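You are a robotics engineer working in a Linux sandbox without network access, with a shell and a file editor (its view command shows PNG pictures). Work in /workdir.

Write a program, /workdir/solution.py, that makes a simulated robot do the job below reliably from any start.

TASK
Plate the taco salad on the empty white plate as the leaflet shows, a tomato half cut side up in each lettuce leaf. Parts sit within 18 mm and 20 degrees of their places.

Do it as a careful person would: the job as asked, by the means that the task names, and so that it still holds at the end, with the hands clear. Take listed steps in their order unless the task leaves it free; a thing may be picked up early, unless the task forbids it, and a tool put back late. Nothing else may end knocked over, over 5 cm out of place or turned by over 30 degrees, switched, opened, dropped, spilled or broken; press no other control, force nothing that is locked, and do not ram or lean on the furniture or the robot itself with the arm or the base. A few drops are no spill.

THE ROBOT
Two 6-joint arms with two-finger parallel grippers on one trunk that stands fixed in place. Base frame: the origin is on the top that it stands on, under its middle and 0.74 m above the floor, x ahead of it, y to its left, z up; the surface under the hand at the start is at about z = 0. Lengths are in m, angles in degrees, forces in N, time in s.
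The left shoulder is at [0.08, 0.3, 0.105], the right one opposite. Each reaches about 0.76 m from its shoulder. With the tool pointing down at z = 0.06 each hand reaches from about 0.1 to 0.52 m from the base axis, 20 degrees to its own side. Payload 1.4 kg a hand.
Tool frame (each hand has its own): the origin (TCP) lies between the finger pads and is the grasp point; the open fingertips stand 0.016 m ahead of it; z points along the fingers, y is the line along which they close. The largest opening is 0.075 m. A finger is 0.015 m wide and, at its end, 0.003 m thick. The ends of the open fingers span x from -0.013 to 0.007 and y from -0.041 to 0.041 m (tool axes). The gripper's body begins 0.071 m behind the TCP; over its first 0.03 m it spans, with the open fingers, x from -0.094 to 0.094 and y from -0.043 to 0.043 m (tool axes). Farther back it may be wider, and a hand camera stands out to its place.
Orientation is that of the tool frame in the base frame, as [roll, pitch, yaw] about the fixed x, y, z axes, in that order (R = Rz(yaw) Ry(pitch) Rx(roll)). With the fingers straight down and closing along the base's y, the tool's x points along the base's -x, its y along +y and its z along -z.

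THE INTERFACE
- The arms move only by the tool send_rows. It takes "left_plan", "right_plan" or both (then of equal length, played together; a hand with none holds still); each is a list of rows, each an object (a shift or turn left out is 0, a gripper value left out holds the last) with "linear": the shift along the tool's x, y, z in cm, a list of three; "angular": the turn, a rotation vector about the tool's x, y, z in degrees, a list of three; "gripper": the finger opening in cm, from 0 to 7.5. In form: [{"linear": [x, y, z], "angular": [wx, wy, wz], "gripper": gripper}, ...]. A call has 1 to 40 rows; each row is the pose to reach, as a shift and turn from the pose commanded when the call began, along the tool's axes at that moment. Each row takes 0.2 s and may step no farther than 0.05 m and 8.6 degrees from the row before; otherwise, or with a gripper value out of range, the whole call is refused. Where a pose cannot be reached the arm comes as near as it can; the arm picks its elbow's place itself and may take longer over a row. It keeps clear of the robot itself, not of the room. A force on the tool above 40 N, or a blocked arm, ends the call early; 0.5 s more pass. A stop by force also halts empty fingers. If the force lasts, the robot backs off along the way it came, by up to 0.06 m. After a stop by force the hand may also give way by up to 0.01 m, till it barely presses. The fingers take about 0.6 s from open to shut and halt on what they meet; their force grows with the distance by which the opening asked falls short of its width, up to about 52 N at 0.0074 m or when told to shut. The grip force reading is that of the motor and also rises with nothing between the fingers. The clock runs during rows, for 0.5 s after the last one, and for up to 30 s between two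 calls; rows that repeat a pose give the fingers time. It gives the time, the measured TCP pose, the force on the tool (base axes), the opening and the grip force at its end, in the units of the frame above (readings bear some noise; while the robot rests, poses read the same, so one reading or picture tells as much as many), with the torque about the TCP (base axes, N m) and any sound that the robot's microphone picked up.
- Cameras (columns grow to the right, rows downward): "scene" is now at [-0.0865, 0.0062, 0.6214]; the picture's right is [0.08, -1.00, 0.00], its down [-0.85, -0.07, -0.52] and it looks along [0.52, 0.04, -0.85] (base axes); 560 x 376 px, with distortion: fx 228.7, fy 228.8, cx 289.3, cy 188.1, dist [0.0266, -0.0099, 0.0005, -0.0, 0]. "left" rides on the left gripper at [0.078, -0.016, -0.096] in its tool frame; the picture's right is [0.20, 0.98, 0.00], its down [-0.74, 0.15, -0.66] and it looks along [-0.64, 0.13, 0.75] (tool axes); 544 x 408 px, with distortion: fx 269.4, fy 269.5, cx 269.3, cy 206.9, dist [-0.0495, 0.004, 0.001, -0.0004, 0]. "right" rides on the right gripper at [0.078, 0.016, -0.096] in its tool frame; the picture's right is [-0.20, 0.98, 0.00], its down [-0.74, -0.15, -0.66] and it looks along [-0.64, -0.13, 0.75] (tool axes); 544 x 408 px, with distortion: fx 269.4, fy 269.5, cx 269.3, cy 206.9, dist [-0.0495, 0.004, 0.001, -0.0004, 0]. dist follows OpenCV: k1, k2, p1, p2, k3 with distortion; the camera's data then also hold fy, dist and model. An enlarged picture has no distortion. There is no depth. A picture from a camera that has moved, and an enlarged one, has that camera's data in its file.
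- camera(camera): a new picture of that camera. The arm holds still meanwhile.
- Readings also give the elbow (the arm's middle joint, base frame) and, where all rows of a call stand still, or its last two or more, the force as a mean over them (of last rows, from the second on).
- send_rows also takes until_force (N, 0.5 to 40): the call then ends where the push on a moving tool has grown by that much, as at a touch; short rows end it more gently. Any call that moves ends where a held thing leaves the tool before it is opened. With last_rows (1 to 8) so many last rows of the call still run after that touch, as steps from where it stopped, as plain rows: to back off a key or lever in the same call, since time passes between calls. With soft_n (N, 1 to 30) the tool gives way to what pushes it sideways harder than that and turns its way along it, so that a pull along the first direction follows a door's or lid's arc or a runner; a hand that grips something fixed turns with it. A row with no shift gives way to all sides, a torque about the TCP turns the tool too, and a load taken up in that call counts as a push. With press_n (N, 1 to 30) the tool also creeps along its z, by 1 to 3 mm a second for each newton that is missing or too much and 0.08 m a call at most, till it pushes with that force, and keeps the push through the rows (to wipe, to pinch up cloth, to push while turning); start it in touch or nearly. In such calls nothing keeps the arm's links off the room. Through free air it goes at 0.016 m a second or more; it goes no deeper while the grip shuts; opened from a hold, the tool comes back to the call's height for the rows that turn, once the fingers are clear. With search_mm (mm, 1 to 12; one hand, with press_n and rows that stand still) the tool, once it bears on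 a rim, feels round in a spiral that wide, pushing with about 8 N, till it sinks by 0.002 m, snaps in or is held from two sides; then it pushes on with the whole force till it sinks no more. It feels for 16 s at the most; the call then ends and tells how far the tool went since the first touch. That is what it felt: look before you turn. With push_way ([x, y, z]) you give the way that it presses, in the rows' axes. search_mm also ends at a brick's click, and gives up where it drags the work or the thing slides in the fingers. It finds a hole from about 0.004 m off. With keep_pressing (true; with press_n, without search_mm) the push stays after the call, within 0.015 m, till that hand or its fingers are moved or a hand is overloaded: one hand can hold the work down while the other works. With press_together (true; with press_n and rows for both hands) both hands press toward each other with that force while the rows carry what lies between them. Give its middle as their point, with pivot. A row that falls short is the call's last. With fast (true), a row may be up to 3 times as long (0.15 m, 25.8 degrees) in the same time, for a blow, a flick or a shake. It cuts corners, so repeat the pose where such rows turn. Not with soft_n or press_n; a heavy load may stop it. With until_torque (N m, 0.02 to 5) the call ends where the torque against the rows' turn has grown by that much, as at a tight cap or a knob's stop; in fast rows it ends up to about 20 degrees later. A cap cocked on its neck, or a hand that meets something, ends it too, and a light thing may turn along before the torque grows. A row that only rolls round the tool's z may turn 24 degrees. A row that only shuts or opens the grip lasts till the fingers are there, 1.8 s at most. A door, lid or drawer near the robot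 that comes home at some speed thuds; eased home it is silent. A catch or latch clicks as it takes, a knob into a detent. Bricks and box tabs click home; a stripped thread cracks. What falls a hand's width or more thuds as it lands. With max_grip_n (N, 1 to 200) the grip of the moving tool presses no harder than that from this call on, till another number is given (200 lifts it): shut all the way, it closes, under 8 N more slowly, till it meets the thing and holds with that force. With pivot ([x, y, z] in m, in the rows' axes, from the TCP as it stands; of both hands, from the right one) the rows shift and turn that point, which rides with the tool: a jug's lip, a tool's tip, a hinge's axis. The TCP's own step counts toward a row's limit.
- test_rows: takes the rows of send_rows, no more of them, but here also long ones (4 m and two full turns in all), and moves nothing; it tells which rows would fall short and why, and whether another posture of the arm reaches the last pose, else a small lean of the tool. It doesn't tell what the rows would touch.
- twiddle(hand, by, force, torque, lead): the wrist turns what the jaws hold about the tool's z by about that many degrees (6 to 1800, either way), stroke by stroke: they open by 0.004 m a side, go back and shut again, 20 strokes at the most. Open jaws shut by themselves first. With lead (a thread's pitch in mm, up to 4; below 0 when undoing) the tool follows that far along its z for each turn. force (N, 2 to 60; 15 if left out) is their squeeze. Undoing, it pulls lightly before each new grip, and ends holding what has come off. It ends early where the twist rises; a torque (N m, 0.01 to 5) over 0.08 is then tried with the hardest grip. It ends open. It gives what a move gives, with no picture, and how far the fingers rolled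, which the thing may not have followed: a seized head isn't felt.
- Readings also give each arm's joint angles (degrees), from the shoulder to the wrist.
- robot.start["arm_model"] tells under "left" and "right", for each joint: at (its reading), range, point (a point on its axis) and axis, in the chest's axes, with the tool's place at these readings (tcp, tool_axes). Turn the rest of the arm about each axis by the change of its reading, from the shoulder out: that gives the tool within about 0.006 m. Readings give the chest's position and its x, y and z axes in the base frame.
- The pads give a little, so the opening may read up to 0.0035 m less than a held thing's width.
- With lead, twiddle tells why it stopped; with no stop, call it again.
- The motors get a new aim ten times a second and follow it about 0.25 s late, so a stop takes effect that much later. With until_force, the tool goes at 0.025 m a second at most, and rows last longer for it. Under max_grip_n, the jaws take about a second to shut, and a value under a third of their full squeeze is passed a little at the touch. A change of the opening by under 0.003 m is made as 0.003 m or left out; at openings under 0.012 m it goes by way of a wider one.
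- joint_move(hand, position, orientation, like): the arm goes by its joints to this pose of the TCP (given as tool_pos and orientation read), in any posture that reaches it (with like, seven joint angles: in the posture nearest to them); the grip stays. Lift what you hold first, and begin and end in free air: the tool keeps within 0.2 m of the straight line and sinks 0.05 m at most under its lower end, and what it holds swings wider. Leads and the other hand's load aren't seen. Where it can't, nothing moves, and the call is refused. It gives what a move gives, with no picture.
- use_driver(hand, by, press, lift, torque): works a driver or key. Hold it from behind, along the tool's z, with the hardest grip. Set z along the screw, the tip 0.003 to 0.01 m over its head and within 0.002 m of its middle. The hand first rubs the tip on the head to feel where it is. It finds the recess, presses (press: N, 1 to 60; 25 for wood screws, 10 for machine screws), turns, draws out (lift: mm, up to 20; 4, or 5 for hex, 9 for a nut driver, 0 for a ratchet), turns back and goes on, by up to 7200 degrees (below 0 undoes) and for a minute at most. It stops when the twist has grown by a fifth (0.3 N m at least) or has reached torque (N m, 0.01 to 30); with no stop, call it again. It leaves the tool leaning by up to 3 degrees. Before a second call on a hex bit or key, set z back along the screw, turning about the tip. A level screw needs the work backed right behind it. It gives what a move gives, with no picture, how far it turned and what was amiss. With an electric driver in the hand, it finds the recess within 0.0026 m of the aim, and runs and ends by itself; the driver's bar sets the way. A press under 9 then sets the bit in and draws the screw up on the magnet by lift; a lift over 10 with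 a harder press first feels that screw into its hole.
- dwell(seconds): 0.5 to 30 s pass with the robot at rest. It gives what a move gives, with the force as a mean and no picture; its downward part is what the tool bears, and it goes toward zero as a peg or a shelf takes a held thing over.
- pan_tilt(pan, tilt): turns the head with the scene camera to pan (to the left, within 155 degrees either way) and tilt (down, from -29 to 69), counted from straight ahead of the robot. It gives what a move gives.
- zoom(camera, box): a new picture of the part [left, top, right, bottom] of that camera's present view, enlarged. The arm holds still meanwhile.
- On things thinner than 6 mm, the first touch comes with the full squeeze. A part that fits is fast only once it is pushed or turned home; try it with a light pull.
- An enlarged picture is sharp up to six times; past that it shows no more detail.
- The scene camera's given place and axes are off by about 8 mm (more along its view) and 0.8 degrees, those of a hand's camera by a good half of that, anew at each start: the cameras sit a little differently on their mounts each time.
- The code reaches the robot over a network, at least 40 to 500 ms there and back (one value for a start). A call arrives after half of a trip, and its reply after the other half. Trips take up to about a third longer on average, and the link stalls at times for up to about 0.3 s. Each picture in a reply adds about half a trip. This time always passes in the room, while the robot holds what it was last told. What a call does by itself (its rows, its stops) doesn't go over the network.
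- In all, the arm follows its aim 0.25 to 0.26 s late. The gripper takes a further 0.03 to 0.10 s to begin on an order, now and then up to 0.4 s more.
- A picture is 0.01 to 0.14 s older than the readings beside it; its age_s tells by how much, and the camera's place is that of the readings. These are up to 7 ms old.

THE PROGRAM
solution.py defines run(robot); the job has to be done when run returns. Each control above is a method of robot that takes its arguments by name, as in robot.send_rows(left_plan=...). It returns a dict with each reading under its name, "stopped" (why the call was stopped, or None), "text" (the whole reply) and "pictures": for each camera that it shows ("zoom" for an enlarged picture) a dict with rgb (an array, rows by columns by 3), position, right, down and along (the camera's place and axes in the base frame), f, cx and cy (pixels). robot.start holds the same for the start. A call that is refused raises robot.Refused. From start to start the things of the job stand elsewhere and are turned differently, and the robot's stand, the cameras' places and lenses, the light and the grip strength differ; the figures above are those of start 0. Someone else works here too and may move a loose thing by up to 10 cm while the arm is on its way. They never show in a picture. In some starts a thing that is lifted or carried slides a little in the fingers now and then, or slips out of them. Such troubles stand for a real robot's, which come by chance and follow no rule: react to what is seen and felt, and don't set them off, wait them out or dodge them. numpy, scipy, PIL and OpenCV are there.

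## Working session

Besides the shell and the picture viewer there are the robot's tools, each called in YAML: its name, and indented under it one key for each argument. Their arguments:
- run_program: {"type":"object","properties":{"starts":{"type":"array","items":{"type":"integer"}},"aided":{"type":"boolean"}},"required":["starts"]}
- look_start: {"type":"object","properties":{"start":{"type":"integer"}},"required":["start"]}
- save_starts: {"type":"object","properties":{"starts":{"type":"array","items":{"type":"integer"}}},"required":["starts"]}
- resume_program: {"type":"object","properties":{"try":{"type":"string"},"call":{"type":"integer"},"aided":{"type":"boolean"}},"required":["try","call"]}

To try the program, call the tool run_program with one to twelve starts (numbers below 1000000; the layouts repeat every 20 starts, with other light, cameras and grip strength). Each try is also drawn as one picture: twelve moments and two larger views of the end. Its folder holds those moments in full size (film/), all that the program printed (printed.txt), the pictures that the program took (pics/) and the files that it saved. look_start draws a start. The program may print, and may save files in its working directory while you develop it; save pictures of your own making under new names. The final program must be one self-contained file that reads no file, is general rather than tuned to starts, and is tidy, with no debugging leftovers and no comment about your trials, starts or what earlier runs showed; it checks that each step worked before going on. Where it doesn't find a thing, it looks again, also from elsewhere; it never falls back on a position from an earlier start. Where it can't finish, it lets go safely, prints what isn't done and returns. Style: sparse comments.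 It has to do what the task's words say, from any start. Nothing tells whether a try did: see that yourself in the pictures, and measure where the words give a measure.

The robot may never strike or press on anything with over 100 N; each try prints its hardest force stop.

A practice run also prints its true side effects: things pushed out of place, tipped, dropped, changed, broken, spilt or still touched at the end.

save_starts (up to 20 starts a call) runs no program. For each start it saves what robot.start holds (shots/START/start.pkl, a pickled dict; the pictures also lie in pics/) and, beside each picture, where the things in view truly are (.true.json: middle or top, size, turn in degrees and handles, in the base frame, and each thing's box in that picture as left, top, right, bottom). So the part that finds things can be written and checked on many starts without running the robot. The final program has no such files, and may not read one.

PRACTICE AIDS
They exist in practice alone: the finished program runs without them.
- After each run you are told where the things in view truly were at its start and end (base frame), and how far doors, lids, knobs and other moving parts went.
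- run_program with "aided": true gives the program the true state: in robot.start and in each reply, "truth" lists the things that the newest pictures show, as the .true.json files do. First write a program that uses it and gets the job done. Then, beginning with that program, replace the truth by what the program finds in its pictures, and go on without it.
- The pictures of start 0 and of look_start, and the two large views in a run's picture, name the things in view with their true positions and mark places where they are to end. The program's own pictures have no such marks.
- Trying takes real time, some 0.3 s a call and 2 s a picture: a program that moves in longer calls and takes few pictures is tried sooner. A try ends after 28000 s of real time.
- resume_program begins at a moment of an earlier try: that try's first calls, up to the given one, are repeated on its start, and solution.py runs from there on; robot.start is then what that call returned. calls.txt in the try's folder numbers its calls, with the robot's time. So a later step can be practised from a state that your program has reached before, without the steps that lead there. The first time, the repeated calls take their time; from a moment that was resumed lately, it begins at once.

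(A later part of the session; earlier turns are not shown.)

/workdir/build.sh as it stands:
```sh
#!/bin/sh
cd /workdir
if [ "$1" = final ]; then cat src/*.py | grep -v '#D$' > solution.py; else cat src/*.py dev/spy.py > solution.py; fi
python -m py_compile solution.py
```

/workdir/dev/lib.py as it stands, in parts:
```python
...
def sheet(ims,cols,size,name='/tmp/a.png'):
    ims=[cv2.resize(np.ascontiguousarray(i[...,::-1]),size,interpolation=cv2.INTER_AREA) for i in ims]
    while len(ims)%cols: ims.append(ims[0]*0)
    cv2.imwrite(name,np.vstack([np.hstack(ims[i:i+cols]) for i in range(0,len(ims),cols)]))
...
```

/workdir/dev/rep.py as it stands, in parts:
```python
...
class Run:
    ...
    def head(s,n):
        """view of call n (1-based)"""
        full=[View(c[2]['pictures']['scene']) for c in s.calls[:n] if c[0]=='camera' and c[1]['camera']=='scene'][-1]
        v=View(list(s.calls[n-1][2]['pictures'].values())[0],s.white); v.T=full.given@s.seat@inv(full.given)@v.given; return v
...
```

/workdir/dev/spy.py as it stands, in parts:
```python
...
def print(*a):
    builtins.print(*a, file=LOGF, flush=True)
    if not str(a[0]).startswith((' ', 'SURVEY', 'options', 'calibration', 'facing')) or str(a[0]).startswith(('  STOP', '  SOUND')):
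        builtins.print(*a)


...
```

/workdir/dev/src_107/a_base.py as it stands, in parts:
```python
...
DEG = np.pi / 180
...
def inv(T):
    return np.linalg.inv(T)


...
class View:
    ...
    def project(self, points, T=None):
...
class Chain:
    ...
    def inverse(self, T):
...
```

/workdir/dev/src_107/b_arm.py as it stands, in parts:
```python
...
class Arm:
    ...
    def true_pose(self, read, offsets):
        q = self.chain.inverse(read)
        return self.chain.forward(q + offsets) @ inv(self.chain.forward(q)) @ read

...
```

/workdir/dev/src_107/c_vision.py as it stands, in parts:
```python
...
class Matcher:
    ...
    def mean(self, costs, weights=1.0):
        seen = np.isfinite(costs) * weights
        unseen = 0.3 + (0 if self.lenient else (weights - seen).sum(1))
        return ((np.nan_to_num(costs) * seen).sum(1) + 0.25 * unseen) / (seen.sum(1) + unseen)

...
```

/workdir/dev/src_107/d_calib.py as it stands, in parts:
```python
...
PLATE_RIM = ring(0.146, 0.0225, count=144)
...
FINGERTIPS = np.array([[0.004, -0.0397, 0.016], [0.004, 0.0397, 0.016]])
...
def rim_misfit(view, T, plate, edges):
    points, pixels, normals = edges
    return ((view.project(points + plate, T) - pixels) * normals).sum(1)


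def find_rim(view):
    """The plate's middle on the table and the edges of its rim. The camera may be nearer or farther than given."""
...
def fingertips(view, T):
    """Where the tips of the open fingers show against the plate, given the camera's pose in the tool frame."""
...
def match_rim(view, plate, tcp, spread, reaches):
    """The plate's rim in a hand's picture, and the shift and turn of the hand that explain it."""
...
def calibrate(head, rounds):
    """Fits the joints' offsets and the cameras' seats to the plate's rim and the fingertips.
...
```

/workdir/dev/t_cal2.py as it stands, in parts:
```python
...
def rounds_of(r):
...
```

View /workdir/pics/x.png

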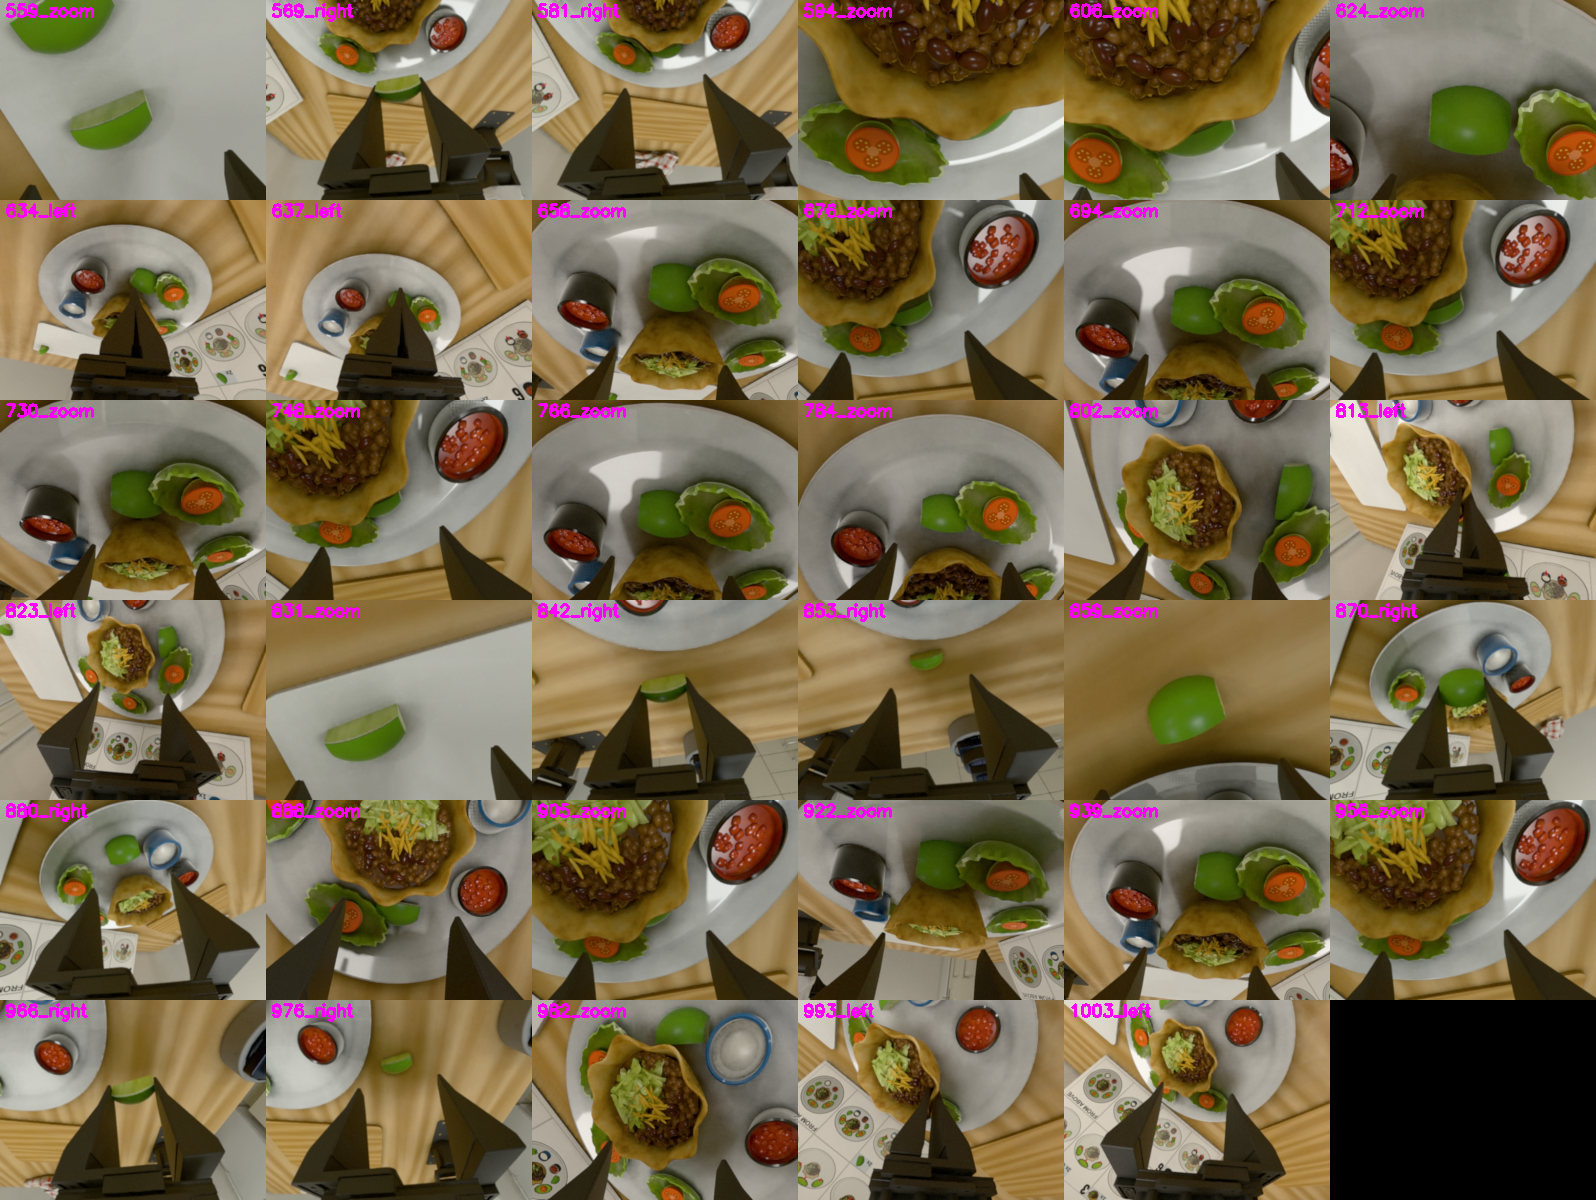

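```bash
cd /workdir; cat runs/108_start340/log.txt runs/108_start359/log.txt | cut -c1-220; cat src/d_calib.py; ./build.sh
```

```text
calibration [ -2.7   3.3   5.4 -22.5  -7.5  -0. ] [(array([-0.5,  0.7, -0.3,  2.2,  1. , -0. ]), array([ 6.9, -4.8, -7.1])), (array([ 1.4,  1.2, -1. ,  1.3,  3.1, -3.7]), array([-7.4, -2. ,  3.3]))] 20.51500314855545
facing -0.1250987083139758 -1.4 plate [354.3  -2.    0. ]
SURVEY 46 11  worst leaf 0.48 
The taco salad is plated.
FINAL tries {} cpu 13
SCORE 
calibration [ 0.9 -1.  -2.7  3.5  2.5 -0.3] [(array([-0. ,  0.4,  0.1,  0.7,  2.2, -1.7]), array([-5.4, -0.4,  2.2])), (array([ 1.1,  0.4,  0.2, -0.8,  1.2,  0.2]), array([ 0.7, -4.1,  1. ]))] 5.835961976342657
facing 0.5206194653197193 1.0 plate [270.8   7.4   0. ]
SURVEY 44 11  worst leaf 0.51 
The taco salad is plated.
FINAL tries {} cpu 12
SCORE 


# ------------------------------------------------ plate, leaflet, calibration

FLOOR, BOARD = 0.006, 0.007
PLATE_RIM = ring(0.146, 0.0225, count=144)
SHEET = np.array([[0.0, 0.21, 0.003], [0.0, -0.21, 0.003], [0.146, -0.21, 0.266], [0.146, 0.21, 0.266]])
FINGERTIPS = np.array([[0.004, -0.0397, 0.016], [0.004, 0.0397, 0.016]])


def best_on_grid(score, centre, steps, counts):
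    axes = [c + s * np.arange(-n, n + 1) for c, s, n in zip(centre, steps, counts)]
    grid = np.stack(np.meshgrid(*axes), -1).reshape(-1, len(axes))
    scores = np.concatenate([score(part) for part in np.array_split(grid, len(grid) // 4000 + 1)])
    return grid[scores.argmax()], scores.max()


def woodiness(view):
    """High on wood, low on china; not a number on food and on the robot's dark parts."""
    white = view.white
    if white is None:
        white = np.median(view.rgb[view.rgb[..., 2] >= np.percentile(view.rgb[..., 2], 92)], 0)
    red, green, blue = cv2.split(blurred(view.rgb, 0.8) / white.astype(np.float32))
    other = (np.maximum(red, blue) < 0.24) | (green > 1.12 * red) & (green > 1.2 * blue) | (red > 2.1 * green)
    return np.where(grown(other, 2) | view.blocked, np.nan, (red - blue) / (red + blue + 0.06))


def rim_edges(view, T, plate, reach):
    """Points of the plate's rim, with where they show in the picture and the edge's normal there."""
    points = (PLATE_RIM + plate)[(PLATE_RIM + plate - T[:3, 3]) @ T[:3, 2] > 0.04]
    pixels = view.project(points, T)
    along = view.project(points + np.cross(UP, points - plate) * 0.01, T) - pixels
    normals = along[:, ::-1] * [-1, 1] / (np.linalg.norm(along, axis=1, keepdims=True) + 1e-9)
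    steps = np.arange(-reach - 1.25, reach + 1.3, 0.25)
    profile = sample(woodiness(view), pixels[:, None] + steps[:, None] * normals[:, None])
    rise = np.nan_to_num(profile[:, 10:] - profile[:, :-10])
    found = rise.max(1) > 0.12
    return points[found] - plate, (pixels + steps[rise.argmax(1) + 5, None] * normals)[found], normals[found]


def rim_misfit(view, T, plate, edges):
    points, pixels, normals = edges
    return ((view.project(points + plate, T) - pixels) * normals).sum(1)


def find_rim(view):
    """The plate's middle on the table and the edges of its rim. The camera may be nearer or farther than given."""
    field = woodiness(view)

    def score(spots):
        inner, outer = (sample(field, view.project(np.c_[spots, np.zeros(len(spots))][:, None]
                                                   + ring(r, 0.0225, count=36))) for r in (0.137, 0.156))
        return np.nan_to_num(np.clip(outer - inner, -0.2, 0.2)).mean(1)

    xy, strength = best_on_grid(score, (0.36, 0.0), (0.006, 0.006), (48, 64))
    if strength < 0.08:
        return None, None
    spot, eye = np.r_[xy, 0], view.T[:3, 3] - PLATE_RIM.mean(0)
    for reach in np.array([0.015, 0.007, 0.004]) * view.focal[0] / np.linalg.norm(spot - eye):
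        edges = rim_edges(view, view.T, spot, reach)
        spot = least_squares(lambda p: np.r_[rim_misfit(view, view.T, p, edges), p[2] / 0.02], spot, loss='soft_l1').x
    return (eye + (spot - eye) * eye[2] / (eye - spot)[2], edges) if len(edges[0]) > 50 else (None, None)


def find_leaflet(view, plate):
    """The pose of the middle of the leaflet's foot, with x away from the reader, or None."""
    blue = np.log(cv2.GaussianBlur(view.rgb[..., 2].astype(np.float32), (0, 0), 0.8) + 5)
    sides = np.roll(SHEET, -1, 0) - SHEET
    outline = (SHEET + np.linspace(0.05, 0.95, 12)[:, None, None] * sides).reshape(-1, 3)
    inward = np.tile(np.roll(sides / np.linalg.norm(sides, axis=1, keepdims=True), -1, 0), (12, 1))

    def contrast(rows, band):
        turn = rot_z(rows[:, 2])
        T = pose(turn, plate) @ pose(rot(np.outer(rows[:, 3], [0, 1, 0])), rows[:, :3] * [1, 1, 0])
        inner, outer = (sample(blue, view.project(apply(T, outline + side * band * inward))) for side in (1, -1))
        return np.nan_to_num(np.tanh((inner - outer) / 0.35)).mean(1)

    best, _ = best_on_grid(lambda rows: contrast(rows, 0.01),
                           (0.2, 0, 0, 0), (0.012, 0.015, 4 * DEG, 0), (11, 11, 18, 0))
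    for step in (0.004, 0.002, 0.001):
        best, strength = best_on_grid(lambda rows: contrast(rows, 0.003 + step), best,
                                      step * np.array([1, 1, 4, 5]), (5, 4, 4, 3))
    return pose(rot_z(best[2]), plate) @ pose(p=best[:3] * [1, 1, 0]) if strength > 0.45 else None


def table_direction(view, near):
    """The direction square to the table's long edges, close to this one."""
    wood = colours(view, 300)['wood']
    edge = view.on_level(np.argwhere(wood & ~shrunk(wood, 1))[:, ::-1], 0)
    angles = near + np.arange(-7, 7.1, 0.25) * DEG
    counts = np.array([[np.histogram(edge @ way, np.arange(-1 + phase, 1 + phase - 0.003, 0.006))[0]
                        for phase in (0, 0.002, 0.004)] for way in heading(angles)])
    return angles[(counts ** 3).sum((1, 2)).argmax()]


def fingertips(view, T):
    """Where the tips of the open fingers show against the plate, given the camera's pose in the tool frame."""
    grey = cv2.GaussianBlur(view.rgb.max(2).astype(np.float32), (0, 0), 0.7)
    tips = np.full((2, 2), np.nan)
    for tip, (u, v) in zip(tips, view.project(FINGERTIPS, T).astype(int)):
        window = grey[v - 35:v + 50, u - 35:u + 35]
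        dark = window < (np.percentile(window, 3) + np.median(window)) / 2 - 0.1 * np.median(window)
        fingers = [blob for blob in blobs(dark, 60) if blob[-1].any() and not blob[0].any()]
        if fingers:
            rows, columns = np.nonzero(max(fingers, key=np.sum))
            tip[:] = columns[rows <= rows.min() + 2].mean() + u - 35, rows.min() - 0.5 + v - 35
    return tips


def match_rim(view, plate, tcp, spread, reaches):
    """The plate's rim in a hand's picture, and the shift and turn of the hand that explain it."""
    def moved(x):
        return nudged(pose(p=tcp), x) @ pose(p=-tcp) @ view.T

    x, spread = np.zeros(6), np.repeat(spread, (2, 1, 3))
    for reach in reaches:
        edges = rim_edges(view, moved(x), plate, reach)
        x = least_squares(lambda x: np.r_[rim_misfit(view, moved(x), plate, edges) / 3, x / spread / 3], x,
                          loss='cauchy', f_scale=max(reach / 15, 0.25), x_scale=spread, ftol=1e-3).x
    return edges, least_squares(lambda x: np.r_[rim_misfit(view, moved(x), plate, edges) / 3, x / spread], x,
                                x_scale=spread, ftol=1e-3).x


def plate_colour(view, plate):
    inside = view.cover(ring(0.1, FLOOR) + plate)
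    bright = view.rgb.max(2) > 0.7 * np.percentile(view.rgb.max(2)[inside], 80)
    return np.median(view.rgb[inside & bright], 0)


def calibrate(head, rounds):
    """Fits the joints' offsets and the cameras' seats to the plate's rim and the fingertips.

    A round is an arm, its views of the plate with the poses read, and a view from the head."""
    data = []
    for arm, shots, overview in rounds:
        plate, rim = find_rim(overview)
        tips = np.nanmedian([fingertips(view, inv(read) @ view.given) for view, read in shots], 0)
        edges = [match_rim(view, plate, read[:3, 3], (0.02, 0.02, 0.15), (45, 30, 20, 10, 5, 3))[0]
                 for view, read in shots]
        data.append((plate, tips, rim, edges))
    per_arm = np.repeat([0.1, 0.035, 0.004, 0.007], [2, 6, 3, 3])
    spread = np.r_[0.005, 0.005, 0.012, [0.01] * 3, np.tile(per_arm, len(rounds))]

    def misfit(x):
        result = [x / spread]
        for (arm, shots, overview), (plate, tips, rim, edges), y in zip(rounds, data, x[6:].reshape(-1, 14)):
            plate, seat = plate + [y[0], y[1], 0], nudged(arm.mount, y[8:]) @ inv(arm.mount)
            T = head.view.given @ nudged(np.eye(4), x[:6]) @ inv(head.view.given) @ overview.given
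            result.append(rim_misfit(overview, T, plate, rim) * 60 / overview.focal[0])
            for (view, read), seen in zip(shots, edges):
                T = arm.true_pose(read, y[2:8]) @ seat @ inv(read) @ view.given
                result.append(rim_misfit(view, T, plate, seen) * 0.1)
            result.append(np.nan_to_num(view.project(FINGERTIPS, seat @ inv(read) @ view.given) - tips).ravel())
        return np.concatenate(result)

    fit = least_squares(misfit, np.zeros(len(spread)), x_scale=spread, loss='soft_l1', ftol=1e-4)
    head.seat = nudged(np.eye(4), fit.x[:6])
    for (arm, _, _), y in zip(rounds, fit.x[6:].reshape(-1, 14)):
        arm.offsets, arm.seat = y[2:8], nudged(arm.mount, y[8:]) @ inv(arm.mount)
    log('calibration', fit.x[:6] * 1e3, [(np.degrees(y[2:8]), y[8:11] * 1e3) for y in fit.x[6:].reshape(-1, 14)], fit.cost)  #D
```

run_program:
  starts: [340]
  aided: true

```text
start 340: the program ran to its end; ended at 1433 s after 821 calls; force stops 0; side effects: none; picture: runs/110_start340/film.png
truly, at the start (base frame, m): serving plate middle [0.356, -0.005, 0.012], turned -93.0 degrees; filled tortilla bowl middle [0.444, 0.346, 0.034], turned -146.0 degrees; salsa pot middle [0.308, 0.285, 0.022], turned 76.0 degrees; sour cream pot middle [0.167, 0.245, 0.015], turned -65.0 degrees; lettuce leaf middle [0.235, -0.225, 0.018], turned 86.0 degrees; vine tomato half middle [0.488, -0.391, 0.011], turned 99.0 degrees; lettuce leaf middle [0.3, -0.225, 0.018], turned -93.0 degrees; vine tomato half middle [0.413, -0.346, 0.015], turned 135.0 degrees; lettuce leaf middle [0.433, -0.24, 0.018], turned -96.0 degrees; lime wedge middle [0.311, -0.355, 0.019], turned -90.0 degrees; lime wedge middle [0.256, -0.355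, 0.019], turned -84.0 degrees; prep board middle [0.352, 0.29, 0.004], turned -96.0 degrees; prep board middle [0.35, -0.295, 0.004], turned -90.0 degrees; checked tea towel middle [0.367, 0.535, 0.024], its own corners [[0.404, 0.484, 0.001], [0.246, 0.552, 0.001], [0.293, 0.468, 0.001], [0.553, 0.599, 0.001]], 17% lying open; plating leaflet middle [0.625, 0.0, 0.133], turned -90.0 degrees
truly, at the end (base frame, m): serving plate middle [0.356, -0.005, 0.012], turned -93.0 degrees; filled tortilla bowl middle [0.355, -0.007, 0.033], turned -92.0 degrees; salsa pot middle [0.272, 0.037, 0.021], turned 8.0 degrees; sour cream pot middle [0.273, -0.042, 0.021], turned 136.0 degrees; lettuce leaf middle [0.398, 0.08, 0.017], turned 154.0 degrees; vine tomato half middle [0.4, 0.079, 0.017], turned -172.0 degrees; lettuce leaf middle [0.453, -0.009, 0.017], turned -92.0 degrees; vine tomato half middle [0.392, -0.097, 0.017], turned 126.0 degrees; lettuce leaf middle [0.391, -0.095, 0.017], turned -164.0 degrees; vine tomato half middle [0.453, -0.012, 0.017], turned -172.0 degrees; lime wedge middle [0.327, 0.086, 0.018], turned 20.0 degrees; lime wedge middle [0.312, -0.085, 0.018], turned 150.0 degrees; checked tea towel middle [0.367, 0.535, 0.024], its own corners [[0.404, 0.484, 0.001], [0.246, 0.552, 0.001], [0.293, 0.468, 0.001], [0.553, 0.599, 0.001]], 17% lying open
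  STOP 84 stopped in row 1 (left hand): the held thing left the tool; the commanded pose is now the measured one
  STOP 149 stopped in row 1 (right hand): the held thing left the tool; the commanded pose is now the measured one
the sour cream is not where it was; looking again
  STOP 515 stopped in row 1 (left hand): the held thing left the tool; the commanded pose is now the measured one
the fingers missed the lime; looking again
the fingers missed the lime; looking again
the lime is not where it was; looking again
the fingers missed the lime; looking again
the fingers missed the lime; looking again
The taco salad is plated.
FINAL tries {('bowl', None): 3.2, ('leaf', 68): 4.2, ('leaf', -68): 2.0, ('tomato', 68): 2.0, ('sour cream', -156): 1.4, ('lime', 115): 6.4} cpu 96
SCORE bow2/-2 lea7/-2 lea8/-4 lea6/-6 tom9 tom10 tom8 sou0 sal5 lim13/-5 lim6/-5
```

```bash
cd /workdir; grep -v -E "detour|narrowed|canted|SHORT|touch|options|set down" runs/110_start340/log.txt | cut -c1-150 | sed 's/  */ /g' | head -150
```

```text
calibration [ -3. 3.4 4.6 -23.9 -8.4 -0.1] [(array([-0.5, 0.5, -0.1, 2.4, 0.9, 0.1]), array([ 7.1, -4.6, -6.4])), (array([ 1.7, 1. , -0.6,
facing -0.1250987083139758 -1.4 plate [352.6 -1.4 0. ]
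SURVEY 44 11 worst leaf 0.49 
 hover bowl True (0.48 0.98) shift [-8.5 -3.1 0. ] z 4.0 tilt 0 | err [-3.7 3.8 -3. ] yaw 3 ttilt 0 z 0.034
 shut True 0.0075 3.5 tilt 26 opening 29 elbow 68
 in hand 0.38 [1.1 0.5 0.7] [-1.1 -0.2 -0.2] 0.0075 3.4 | err [0.4 5. 2.5] yaw 4 ttilt 4 z 0.072
 rim [52, 52] 64 [-0.8 -1.5 -1.5]
 rim [81, 81] 96 [ 0. -0.3 -0. ]
 put (0.26 1.00) [-0.3 -3.2 1.5] yaw -17 tilt 0 | err [-1.4 0.9 1.5] yaw 2 ttilt 0 z 0.033
SURVEY 74 11 worst tomato 0.4 
 hover bowl True (0.28 0.99) shift [-5.6 -5.8 -0.3] z 5.9 tilt 0 | err [-7.1 -2.7 -0.1] yaw 3 ttilt 0 z 0.033
 STOP 84 stopped in row 1 (left hand): the held thing left the tool; the commanded pose is now the measured one
 shut True 0.007 3.1 tilt 26 opening 29 elbow 80
 in hand 0.54 [-0.2 0.2 -0.1] [ 0.9 1.4 -1.1] 0.007 3.9 | err [2.4 7.1 0.2] yaw 3 ttilt 0 z 0.065
 rim [46, 46] 45 [-3. -3. -0.4]
 rim [87, 87] 87 [-1.2 -0.3 -0. ]
 put (0.31 1.00) [0.5 0.8 0.5] yaw 1 tilt 0 | err [-2.5 1.7 0.5] yaw 2 ttilt 0 z 0.033
SURVEY 105 11 worst leaf 0.41 bow1/3
 hover leaf True (0.44 1.00) shift [ 9.4 -1.2 -2.4] z 4.6 tilt 0 | err [ 2.4 2.4 -2.9] yaw 6 ttilt 0 z 0.018
 shut True 0.0438 2.6 tilt 8 opening 68 elbow 83
 in hand 0.5 [ 0.3 -0.5 0.4] [1.8 2.9 0.3] 0.0438 1.8 | err [-9.4 3.6 -4.5] yaw 5 ttilt 4 z 0.055
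 rim [23, 23] 43 [8. 2.7 2.2]
 rim [59, 60] 66 [0.7 1.2 0. ]
 put (0.40 1.00) [ 3.7 -3. 0.4] yaw 0 tilt 0 | err [ 1.6 4.4 -0.1] yaw 5 ttilt 0 z 0.017
SURVEY 138 11 worst tomato 0.4 bow1/3 lea3/3
 hover leaf True (0.41 1.00) shift [7.3 2.1 1.7] z 7.5 tilt 0 | err [ 2.9 4.1 -0. ] yaw 4 ttilt 0 z 0.018
 STOP 149 stopped in row 1 (right hand): the held thing left the tool; the commanded pose is now the measured one
 shut True 0.0444 2.4 tilt 10 opening 63 elbow 127
 in hand 0.39 [-0.7 0.9 -0.2] [ 2.9 3.6 -2.8] 0.0444 2.5 | err [-0.8 12.3 -2.2] yaw 7 ttilt 11 z 0.059
 rim [19, 19] 21 [-5.2 -0.7 -0.7]
 miss [0.5 0.1 1.8] [-0.7 -0.8 -3.2] then [0.7 0.8 2.4]
 rim [53, 54] 63 [-4.9 1.2 0.1]
 put (0.38 1.00) [ 4.4 2.9 -2. ] yaw 1 tilt 0 | err [-4.6 9.6 -2.5] yaw 4 ttilt 0 z 0.017
SURVEY 169 11 worst leaf 0.41 bow1/4 lea3/4 lea3/2
 hover leaf True (0.52 1.00) shift [-2.9 0.1 6.6] z 7.2 tilt 0 | err [-4.5 0.7 -0.3] yaw 7 ttilt 0 z 0.018
 shut True 0.0444 2.6 tilt 0 opening 68 elbow 136
 in hand 0.42 [-1.3 0.3 -0.8] [-2.9 2.2 3.2] 0.0444 2.6 | err [-10.4 10.7 0.1] yaw 3 ttilt 0 z 0.055
 rim [31, 31] 26 [ -0.5 -21.1 -2. ]
 rim [22, 22] 23 [-5.2 -3.9 0.2]
 put (0.46 1.00) [ 0.8 -2.1 1.8] yaw 3 tilt 0 | err [-11. -12.8 1.3] yaw 5 ttilt 0 z 0.011
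SURVEY 201 11 worst leaf 0.59 bow1/4 lea3/4 lea3/3
 hover leaf True (0.41 1.00) shift [-5.1 -2.9 0.7] z 1.5 tilt 0 | err [-7. -0.1 1. ] yaw 3 ttilt 0 z 0.011
 shut True 0.0447 1.6 tilt 0 opening 68 elbow 125
 in hand 0.28 [ 1.3 -1.2 1.4] [ 3.5 1.7 -1.4] 0.0449 1.1 | err [-3.4 5.3 -0.5] yaw 3 ttilt 12 z 0.091
 rim [49, 49] 56 [-3.3 -0.8 -0.4]
 rim [64, 64] 71 [-0.8 0.4 0.2]
 put (0.45 1.00) [1.6 2.9 1. ] yaw 0 tilt 0 | err [-8.1 5.2 0.5] yaw 3 ttilt 0 z 0.017
SURVEY 231 11 worst tomato 0.44 bow1/4 lea3/4 lea4/3 lea3/2
 hover tomato True (0.08 1.00) shift [-5.7 -7. -1.2] z 6.0 tilt 0 | err [-13.6 -2.4 -0.7] yaw -1 ttilt 0 z 0.015
 shut True 0.0293 2.0 tilt 0 opening 52 elbow 96
 in hand 0.34 [ 1.1 -0.1 1.3] [-0. 0.4 -0.2] 0.0293 1.5 | err [-15.1 6.6 -1. ] yaw -1 ttilt 2 z 0.066
 rim [43, 43] 45 [15.2 1.2 3.7]
 leaf 0.35 0.87 -5.2
 rim [58, 59] 58 [5.2 4. 0.4]
 put (0.07 1.00) [ 8.8 -0.3 -0.9] yaw 20 tilt 0 | err [ 2.7 5.8 -0.5] yaw 6 ttilt 0 z 0.017
SURVEY 261 11 worst tomato 0.47 bow1/4 lea3/4 lea4/3 lea4/2 tom5/3
 hover tomato True (0.13 1.00) shift [-1.2 -9.5 -5.6] z 0.4 tilt 45 | err [-9.8 -0.6 -0.7] yaw 76 ttilt 47 z 0.011
 shut True 0.0287 2.7 tilt 15 opening 52 elbow 118
 in hand 1.25 [1.7 1.6 1.6] [ 0.2 -0. -0.3] 0.0287 2.5 | err [-3.8 9.8 2.7] yaw 82 ttilt 13 z 0.063
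 rim [42, 43] 43 [-6. 8.8 -1.8]
 leaf 0.33 0.54 -4.5
 rim [54, 54] 54 [-2. 6.4 0.3]
 put (0.12 0.86) [ 1.6 3.2 -1.6] yaw 83 tilt 0 | err [-3.9 14.4 -1.2] yaw 75 ttilt 0 z 0.017
 lost tomato [449.1 2.4 15.8] (0.61 0.05)
SURVEY 299 11 worst bowl 0.4 bow1/4 lea3/4 lea4/3 lea4/2 tom5/2 tom5/3
 hover tomato True (0.23 1.00) shift [13.1 -1.5 -3.7] z 2.1 tilt 46 | err [-0.7 6.9 1. ] yaw 88 ttilt 44 z 0.011
 shut True 0.029 1.6 tilt 10 opening 52 elbow 54
 in hand 1.06 [2.8 2.5 2.3] [-0.4 0.1 0.4] 0.029 1.5 | err [-13.4 10.7 -1.4] yaw 85 ttilt 21 z 0.085
 rim [46, 46] 47 [-9.2 -0.7 -1.1]
 leaf 0.44 0.7 -14.7
 rim [54, 55] 54 [-3.6 0.6 0.9]
 put (0.26 0.98) [ 6.6 1.7 -1.1] yaw 11 tilt 0 | err [-16.9 12.3 -0.7] yaw -85 ttilt 0 z 0.017
SURVEY 328 11 worst bowl 0.38 bow1/4 lea3/4 lea9/3 lea4/2 tom5/2 tom15/3 tom5/3
 hover leaf True (0.49 1.00) shift [-7.5 1.5 0.9] z 6.9 tilt 0 | err [-9.5 3.3 0.4] yaw 3 ttilt 0 z 0.017
 shut True 0.0441 1.8 tilt 8 opening 59 elbow 68
 in hand 0.49 [ 1.4 -0.7 1.3] [ 2.5 2.1 -1. ] 0.0441 2.3 | err [-1.6 3.7 -0.1] yaw 4 ttilt 1 z 0.047
 rim [47, 47] 58 [-5.4 1. -0.3]
 rim [68, 68] 76 [-1.6 0. 0.3]
 put (0.42 1.00) [1.5 3. 1.2] yaw 0 tilt 0 | err [-7.3 5.2 0.7] yaw 4 ttilt 0 z 0.017
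SURVEY 357 11 worst bowl 0.41 bow1/4 lea3/4 lea4/3 lea4/2 tom5/2 tom11/3 tom5/3
 hover tomato True (0.67 1.00) shift [-5.3 6.7 -5.2] z 3.8 tilt 0 | err [-6.9 8.5 -4.9] yaw 41 ttilt 0 z 0.017
 miss [ 1.1 -0. 0.2] [ 0.4 -0.7 6.5] then [0.8 0.1 5.4]
 relieved 5.4 [-0.8 -0.4 7.3]
 shut True 0.0281 4.7 tilt 0 opening 41 elbow 85
 in hand 1.07 [ 0.1 -2.3 0.8] [-0.1 0.4 -0.2] 0.0281 4.8 | err [ 2.3 -3.3 2.2] yaw 50 ttilt 0 z 0.044
 rim [48, 47] 46 [-6.2 3.7 1.5]
 leaf 0.4 0.7 0.7
 rim [65, 65] 65 [-1.8 0.1 0.3]
 put (0.18 1.00) [-3.8 5.1 -2.9] yaw -32 tilt 0 | err [-7.3 5.9 -2.5] yaw 46 ttilt 0 z 0.017
SURVEY 391 11 worst bowl 0.4 bow1/4 lea3/4 lea6/3 lea4/3 tom5/2 tom5/2 tom5/3
 hover salsa True (0.08 1.00) shift [-3.1 3.6 -0.7] z 5.4 tilt 0 | err [-2.7 7.6 -1.6] yaw -16 ttilt 0 z 0.022
 shut True 0.0438 9.1 tilt 10 opening 67 elbow 127
 in hand 0.93 [ 0.2 0.8 -0.1] [ 0. -0.6 -0.1] 0.0438 9.9 | err [-3.7 -1.4 -2.3] yaw -16 ttilt 1 z 0.058
 rim [81, 81] 95 [ 1.1 -1.1 1.3]
 rim [96, 96] 118 [-1.4 -1.7 0.1]
 put (0.53 1.00) [-1.2 -0.4 -0.4] yaw 26 tilt 0 | err [-4.3 -2.3 -0.4] yaw -6 ttilt 0 z 0.021
SURVEY 418 11 worst bowl 0.4 bow1/4 lea3/4 lea6/3 lea4/2 tom5/2 tom5/2 tom5/3 sal2/1
 hover sour cream False (4.17 0.85) shift [0. 0. 0.] z 4.8 tilt 0 | err [15.6 56.2 4.8] yaw -90 ttilt 0 z 0.015
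the sour cream is not where it was; looking again
SURVEY 431 11 worst bowl 0.4 bow1/4 lea3/4 lea6/3 lea4/2 tom5/2 tom5/2 tom5/3 sal2/1
 hover sour cream True (0.14 1.00) shift [-8.7 -1.7 -2.9] z 1.3 tilt 0 | err [-11.6 1.1 1.3] yaw 67 ttilt 0 z 0.015
 refused 0.2 12
 hover sour cream True (0.05 1.00) shift [0.3 0.6 0.3] z 1.6 tilt 0 | err [-2.6 3.4 1.6] yaw 49 ttilt 0 z 0.015
 refused 1.2 12
 hover sour cream True (0.07 1.00) shift [ 2.3 -1. -0.7] z 0.9 tilt 0 | err [-0.6 1.8 0.9] yaw 38 ttilt 0 z 0.015
 shut True 0.0438 9.4 tilt 11 opening 67 elbow 137
 in hand 0.65 [ 0.5 -2.7 1.3] [ 0.3 0.8 -0.6] 0.0438 9.6 | err [-4.6 4.6 -0.3] yaw 38 ttilt 1 z 0.054
 rim [49, 48] 46 [ 1.6 -2.5 0.3]
 rim [70, 70] 70 [ 0.5 -0.6 0. ]
 put (0.22 1.00) [ 1.6 -1.9 2.4] yaw -14 tilt 0 | err [-2.7 1.1 2.4] yaw 54 ttilt 0 z 0.021
SURVEY 469 11 worst bowl 0.42 bow1/4 lea3/4 lea6/3 lea4/2 tom5/2 tom5/2 tom5/3 sou1/2 sal2/1
 hover lime True (0.21 1.00) shift [-0.4 2.1 -1.1] z 5.6 tilt 0 | err [-6.7 6. -1.4] yaw 7 ttilt 0 z 0.019
 shut True 0.0406 6.9 tilt 0 opening 64 elbow 120
 in hand 0.32 [ 0.2 -1.2 0.3] [-0.1 -3.7 -0.5] 0.0406 6.4 | err [-19.9 3.8 0.1] yaw 6 ttilt 6 z 0.094
 rim [48, 48] 49 [-0.5 -3.2 -1.9]
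 miss [0.6 0.8 2.8] [-1.1 -0.7 -4.7] then [ 0.1 -0. 1.1]
 rim [60, 60] 60 [-0.3 -0.4 -0.7]
 put (1.14 0.98) [3.2 1.5 0. ] yaw 0 tilt 0 | err [-22.1 0.9 0. ] yaw 6 ttilt 0 z 0.018
 lost lime [316.9 81.9 18. ] (1.88 0.00)
SURVEY 501 11 worst bowl 0.42 bow1/4 lea4/3 lea18/3 lea4/3 tom5/2 tom9/3 tom5/3 sou1/2 sal2/1 lim14/3
 hover leaf None (1.06 1.00) shift [0. 0. 0.] z 5.9 tilt 0 | err [-2.3 2.3 -0.6] yaw 0 ttilt 0 z 0.017
 STOP 515 stopped in row 1 (left hand): the held thing left the tool; the commanded pose is now the measured one
 shut True 0.0435 3.3 tilt 31 opening 56 elbow 104
 in hand 0.5 [-0.4 -1.3 0. ] [-2.5 -0.5 -3. ] 0.0435 3.5 | err [-3.3 -0.7 0.2] yaw 2 ttilt 6 z 0.09
 rim [39, 39] 55 [-1.8 3. -1.7]
 rim [46, 47] 69 [-0.1 -0.4 -1.2]
 put (0.69 0.88) [-0.1 3.5 0.9] yaw -3 tilt 0 | err [-6.8 3.7 0.4] yaw 1 ttilt 0 z 0.017
SURVEY 532 11 worst lime 0.76 bow1/4 lea4/4 lea3/4 lea4/2 tom5/2 tom4/2 tom5/3 sou1/2 sal2/1 lim14/8
 hover lime None (1.04 1.00) shift [0. 0. 0.] z 6.0 tilt 0 | err [-1.1 2.2 0. ] yaw -0 ttilt 0 z 0.018
 miss [ 0.2 -0.5 2.8] [-3.4 4.3 5.5] then [-0.6 1.3 2. ]
 shut False 0.0496 3.3 tilt 5 opening 52 elbow 87
the fingers missed the lime; looking again
SURVEY 549 11 worst lime 0.8 bow14/5 lea4/3 lea5/5 lea4/3 tom5/2 tom6/2 tom5/4 sou1/2 sal2/1 lim14/8
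 hover bowl True (0.39 0.99) shift [ 1.1 -6. -1.2] z 4.8 tilt 0 | err [-2.6 -2.2 -1.2] yaw 3 ttilt 0 z 0.033
 shut True 0.007 3.6 tilt 26 opening 29 elbow 79
 in hand 0.45 [0.3 0.4 0.2] [-0.5 1.3 -0.5] 0.007 3.7 | err [-5.2 6.9 0.2] yaw 2 ttilt 1 z 0.064
 rim [44, 44] 44 [ 2.5 -3.6 -0.9]
 rim [88, 88] 86 [-0.4 -1.5 -0.3]
 put (0.40 1.00) [ 0.8 -1.2 -1.4] yaw 0 tilt 0 | err [-3.2 0.7 -1.4] yaw 2 ttilt 0 z 0.033
SURVEY 577 11 worst lime 0.77 bow1/4 lea4/4 lea5/3 lea4/3 tom5/2 tom7/2 tom5/3 sou1/2 sal2/1 lim14/8
 hover lime None (1.22 0.94) shift [0. 0. 0.] z 6.2 tilt 0 | err [-1.4 1.9 0.2] yaw 1 ttilt 0 z 0.018
 blocked [-0.4 -1. 12.4]
 shut False 0.0525 0.0 tilt 10 opening 52 elbow 58
the fingers missed the lime; looking again
SURVEY 592 11 worst lime 0.76 bow1/4 lea4/4 lea5/3 lea4/2 tom5/2 tom6/3 tom5/3 sou1/2 sal2/1 lim14/8
 hover lime False (2.42 0.99) shift [0. 0. 0.] z 6.0 tilt 0 | err [-1.7 2.3 0. ] yaw -0 ttilt 0 z 0.018
the lime is not where it was; looking again
SURVEY 610 11 worst lime 0.75 bow1/4 lea4/4 lea5/5 lea4/2 tom5/2 tom6/2 tom5/3 sou1/2 sal2/1 lim14/8
 hover lime None (1.07 1.00) shift [0. 0. 0.] z 5.9 tilt 0 | err [-1.3 2.4 -0.1] yaw -0 ttilt 0 z 0.018
 miss [0.5 0.5 2. ] [0.2 1.1 7.6] then [0.1 0.8 7.2]
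```

```bash
cd /workdir/dev; cat t_cal2.py; echo ----; cat t_cal.py; echo ----; cat truecam.py | head -40; grep -h "^calibration" ../runs/*/log.txt | awk '{printf "%.0f ", $NF}'; echo; grep -h "^calibration" ../runs/110_start340/log.txt
```

```text
from rep import *
import lib
def rounds_of(r):
    rounds=[]; shots=[]; full=None; last=None
    class H: pass
    head=H()
    for i,(n,k,rep) in enumerate(r.calls):
        if n=='camera' and k['camera']!='scene':
            a=r.arms[k['camera']=='right']; a.take(last); shots.append((View(rep['pictures'][a.side]),a.read)); arm=a
        elif n=='camera': head.view=View(rep['pictures']['scene'])
        elif n=='zoom' and shots:
            rounds=[x for x in rounds if x[0] is not arm]+[(arm,shots,View(rep['pictures']['zoom']))]; shots=[]
            if len(rounds)==2 and not any(c[0]=='camera' and c[1]['camera']!='scene' for c in r.calls[i:i+5]): break
        if 'left_tool_pos' in rep: last=rep
    return head,rounds
RUNS=[os.path.basename(d) for d in sorted(glob.glob('/workdir/runs/06[49]_*')+glob.glob('/workdir/runs/070_*')) if '069_start46' not in d and '069_start44' not in d and '064_start2' not in d]
if __name__=='__main__':
    lib.VERB=0
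    for name in RUNS:
        r=Run(name); head,rounds=rounds_of(r); calibrate(head,rounds)
        tp=[t['centre'] for t in r.start['truth'] if 'plate' in t['name']][0]
        out=f"{name[4:]:8} head {head.seat[:3,3]*1e3}"
        for arm,shots,ov in rounds:
            v,read=shots[0]; G=inv(read)@v.given
            tips=np.array([fingertips(v,inv(read)@v.given) for v,read in shots]); t=np.nanmedian(tips,0); p=v.project(FINGERTIPS,G)
            dz=(arm.true_pose(shots[1][1],arm.offsets)-shots[1][1])[2,3]
            seat=(arm.seat@arm.mount-arm.mount)[:3,3]
            out+=f" | sep {np.linalg.norm(t[0]-t[1])-np.linalg.norm(p[0]-p[1]):5.1f} sd {np.nanstd(tips,0).max():.1f} cam {arm.mount[:3,:3].T@seat*1e3} dz {dz*1e3:4.1f}"
        print(out)
----
from lib import *
import time
class H: pass
for run in RUNS:
    st,rec=loadr(run); T=st['truth']; get=lambda n:[t for t in T if t['name']==n][0]
    pc=np.array(get('serving plate')['centre'])*[1,1,0]
    sv=View(rec[0]['pic']); t0=time.time(); p=find_plate(sv); t1=time.time(); L=find_leaflet(sv,p); t2=time.time()
    lf=get('plating leaflet')
    print(run,'plate',(p-pc)[:2]*1e3,'leaflet',np.round(np.degrees(yaw_of(L))-lf['yaw']-90,1),apply(inv(L),np.array(lf['centre'])+(p-pc))*1e3,round(t1-t0,1),round(t2-t1,1))
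    h=H(); h.view=sv; ov=View([r for r in rec if r['what']=='serving plate'][0]['pic'])
    arms={s:Arm(FakeRobot(st),s) for s in('left','right')}
    rounds=[(a,[(View(r['pic']),r['read']) for r in rec if r['cam']==s and r['what']=='calib'],ov) for s,a in arms.items()]
    t0=time.time(); fit,data=calibrate(h,rounds)
    for y,d,(a,sh,_) in zip(fit.x[6:].reshape(-1,14),data,rounds):
        print('   ',a.side,'plate',(d[0]+[y[0],y[1],0]-pc)[:2]*1e3,'off',np.degrees(y[2:8]),'mount',y[8:11]*1e3,np.degrees(y[11:]),[len(e[0]) for e in d[3]],[round(float(np.median(np.abs(rim_misfit(v,a.true_pose(rd,a.offsets)@a.seat@inv(rd)@v.given,d[0]+[y[0],y[1],0],e)))),1) for (v,rd),e in zip(sh,d[3])])
    print('    head',fit.x[:3]*1e3,np.degrees(fit.x[3:6]),round(time.time()-t0,1))
    pickle.dump((h.seat,{s:(a.offsets,a.seat) for s,a in arms.items()}),open(f'/tmp/cal_{run}.pkl','wb'))
----
from lib import *
def outl(T,C,zr=0.0225,rr=0.146):
    P=[];N=[]
    for t in T:
        c=np.array(t['centre'])*[1,1,0]
        if t['name']=='serving plate':
            n=ring(1,0,count=160); P.append(c+rr*n+zr*UP);N.append(n)
        if t['name']=='prep board' and t['size'][0]>0.2:
            Rz=rot_z(np.radians(t['yaw']))
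            for ax,sg in [(0,1),(0,-1),(1,1),(1,-1)]:
                n=np.zeros(3);n[ax]=sg; e=np.zeros(3);e[1-ax]=1
                u=np.linspace(-1,1,40)[:,None]*(t['size'][1-ax]/2-0.015)
                Q=c+(n*t['size'][ax]/2+u*e)@Rz.T
                if (C-Q[0])@(Rz@n)>-0.01: continue
                P.append(Q+0.007*UP);N.append(np.tile(Rz@n,(40,1)))
    return np.vstack(P),np.vstack(N)
def edges(v,T,tcp,x0=None,Rs=(40,30,20,12,6,3,3)):
    P,N=outl(T,v.given[:3,3])
    im=cv2.GaussianBlur(v.rgb.astype(np.float32),(0,0),0.8)
    F=(im[...,0]-im[...,2])/(im[...,0]+im[...,2]+10)
    bad=(im.max(2)<45)|((im[...,1]>im[...,0]*1.08))|(im[...,0]>im[...,1]*2.1)
    bad=cv2.dilate(bad.astype(np.uint8),np.ones((5,5)))
    ps=lambda x: nudged(pose(p=tcp),x)@pose(p=-tcp)@v.given
    x=np.zeros(6) if x0 is None else x0.copy()
    for Rg in Rs:
        Tc=ps(x); uv=v.project(P,Tc); t=v.project(P+np.cross(UP,N)*1e-3,Tc)-uv; n=np.stack([t[:,1],-t[:,0]],1); n/=np.linalg.norm(n,axis=1)[:,None]+1e-9
        n*=np.sign(((v.project(P+N*1e-3,Tc)-uv)*n).sum(1))[:,None]
        ss=np.arange(-Rg-2,Rg+2.01,0.25); S=uv[:,None]+ss[None,:,None]*n[:,None]
        val=map_coordinates(F,[S[...,1],S[...,0]],order=1,cval=np.nan); val[map_coordinates(bad,[S[...,1],S[...,0]],order=0,cval=1)>0]=np.nan
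        g=np.nan_to_num(val[:,10:]-val[:,:-10],nan=-1); k=g.argmax(1); ok=g.max(1)>0.15
        ok&=((P-Tc[:3,3])@Tc[:3,2])>0.04
        tg=uv+ss[k+5][:,None]*n
        def f(x): return np.r_[((v.project(P[ok],ps(x))-tg[ok])*n[ok]).sum(1),x[:3]/0.02,x[3:]/0.15]
        r=least_squares(f,x,loss='cauchy',f_scale=max(Rg/5,0.7),x_scale=[.01]*3+[.05]*3); x=r.x
    sd=np.sqrt(np.diag(np.linalg.inv(r.jac.T@r.jac)))
    return x,ok.sum(),np.median(np.abs(r.fun)),sd,ps(x)
if __name__=='__main__':
    st,rec=load('007_start7'); c=Chain(st,'right'); ims=[]
    for r in rec:
        if r['cam']=='right' and not r.get('zoom'):
9 8 13 8 8 12 8 8 7 9 10 12 8 7 8 6 15 12 5 8 7 7 6 7 7 7 8 6 9 7 7 9 7 6 8 8 8 9 8 7 9 5 9 11 6 8 9 7 9 8 12 5 10 6 4 5 7 8 10 11 6 9 8 8 8 21 13 7 8 7 6 8 11 5 4 7 10 8 33 14 8 7 5 8 8 6 8 8 4 7 4 9 5 6 11 6 8 11 10 7 11 7 6 5 9 21 6 23 
calibration [ -3.    3.4   4.6 -23.9  -8.4  -0.1] [(array([-0.5,  0.5, -0.1,  2.4,  0.9,  0.1]), array([ 7.1, -4.6, -6.4])), (array([ 1.7,  1. , -0.6,  1.1,  3.1, -4.2]), array([-7.4, -2.1,  3.6]))] 22.917371993841634
```

```bash
cd /workdir/dev; grep -H "^calibration" ../runs/*/log.txt | awk '$NF>12.5{split($1,a,"/"); printf "%s:%.0f ", a[3], $NF}'; echo; cat > t_calview.py <<'EOF'
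from t_cal2 import *
import lib
def show(name):
    r=Run(name); head,rounds=rounds_of(r); calibrate(head,rounds); ims=[]
    for arm,shots,ov in rounds:
        plate,rim=find_rim(ov); T=head.view.given@head.seat@inv(head.view.given)@ov.given
        ov.T=T; p2=find_rim(ov)[0]
        for v,read in shots:
            e=match_rim(v,plate,read[:3,3],(0.02,0.02,0.15),(45,30,20,10,5,3))
            T=arm.true_pose(read,arm.offsets)@arm.seat@inv(read)@v.given
            res=rim_misfit(v,T,p2,e[0])
            im=np.ascontiguousarray((255*(v.rgb/255)**.75).astype(np.uint8))
            pts=(PLATE_RIM+p2); pts=pts[(pts-T[:3,3])@T[:3,2]>.04]
            for q in v.project(pts,T): cv2.circle(im,tuple(np.clip(q,-999,999).astype(int).tolist()),1,(255,0,255),-1)
            for q in e[0][1]: cv2.circle(im,tuple(q.astype(int).tolist()),1,(0,255,255),-1)
            tips=fingertips(v,inv(read)@v.given)
            for q in tips[np.isfinite(tips[:,0])]: cv2.circle(im,tuple(q.astype(int).tolist()),3,(255,255,0),1)
            for q in v.project(FINGERTIPS,arm.seat@inv(read)@v.given): cv2.circle(im,tuple(q.astype(int).tolist()),2,(255,0,0),-1)
            cv2.putText(im,f"{arm.side} n{len(res)} rms{np.sqrt((res**2).mean()):.1f}",(5,20),0,.7,(255,0,0),2); ims.append(im)
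            print(arm.side,len(res),round(np.sqrt((res**2).mean()),1),e[1][:3]*1e3,e[1][3:]/DEG,tips.ravel(),arm.chain.inverse(read)/DEG)
    sheet(ims,4,(408,306),'/workdir/pics/x.png')
if __name__=='__main__': show(sys.argv[1])
EOF
python t_calview.py 110_start340
```

```text
012_start7:13 064_start34:15 080_start85:21 080_start87:13 081_start85:33 081_start87:14 108_start340:21 110_start340:23 
calibration [ -3.    3.2   5.1 -23.5  -8.1  -0.3] [(array([-0.5,  0.6, -0.1,  2.4,  0.9,  0.1]), array([ 7.1, -4.6, -6.4])), (array([ 1.7,  1.2, -0.9,  1.3,  3.2, -3.6]), array([-7.4, -2.5,  3.4]))] 19.650865427553143
left 99 0.9 [20.6 13.2  6. ] [3.  1.7 3.8] [200.5 166.5 343.3 190.5] [ 40.6  38.9  57.7  83.2  90.  -72. ]
left 101 0.8 [16.1  1.4  6.8] [3.1 1.8 3.2] [200.7 166.5 343.5 191.5] [43.8 32.  67.2 81.  90.1 -0.2]
left 88 0.8 [22.7 -2.5  3.3] [ 2.9  1.7 -2.4] [200.5 166.5 343.3 190.5] [46.9 38.7 58.1 83.  89.9 71.7]
left 81 1.0 [17.8 -0.8  6.3] [3.2 1.9 1.7] [200.3 166.5 343.5 191.5] [45.3 33.4 73.1 73.8 90.1 18.6]
right 27 6.9 [  4.9 -29.7 -50.3] [ 9.2 -4.3  2.8] [189.5 179.5 354.  150.5] [ 38.7  35.4  63.7  81.   90.  -72.1]
right 84 1.9 [28.5 -5.  -3.9] [-2.1  1.3 -5.4] [189.5 179.5 354.2 151.5] [42.  28.6 72.6 79.1 90.  -0.3]
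right 77 1.4 [ 33.1 -16.8  -6. ] [-1.9  0.3 -0.2] [189.8 180.5 354.2 151.5] [45.2 35.2 63.9 80.8 90.  71.8]
right 51 1.8 [31.3 -6.6 -4.3] [-2.1  1.1 -4.2] [189.7 179.5 354.3 151.5] [43.5 30.5 77.7 72.4 90.  18.7]
```

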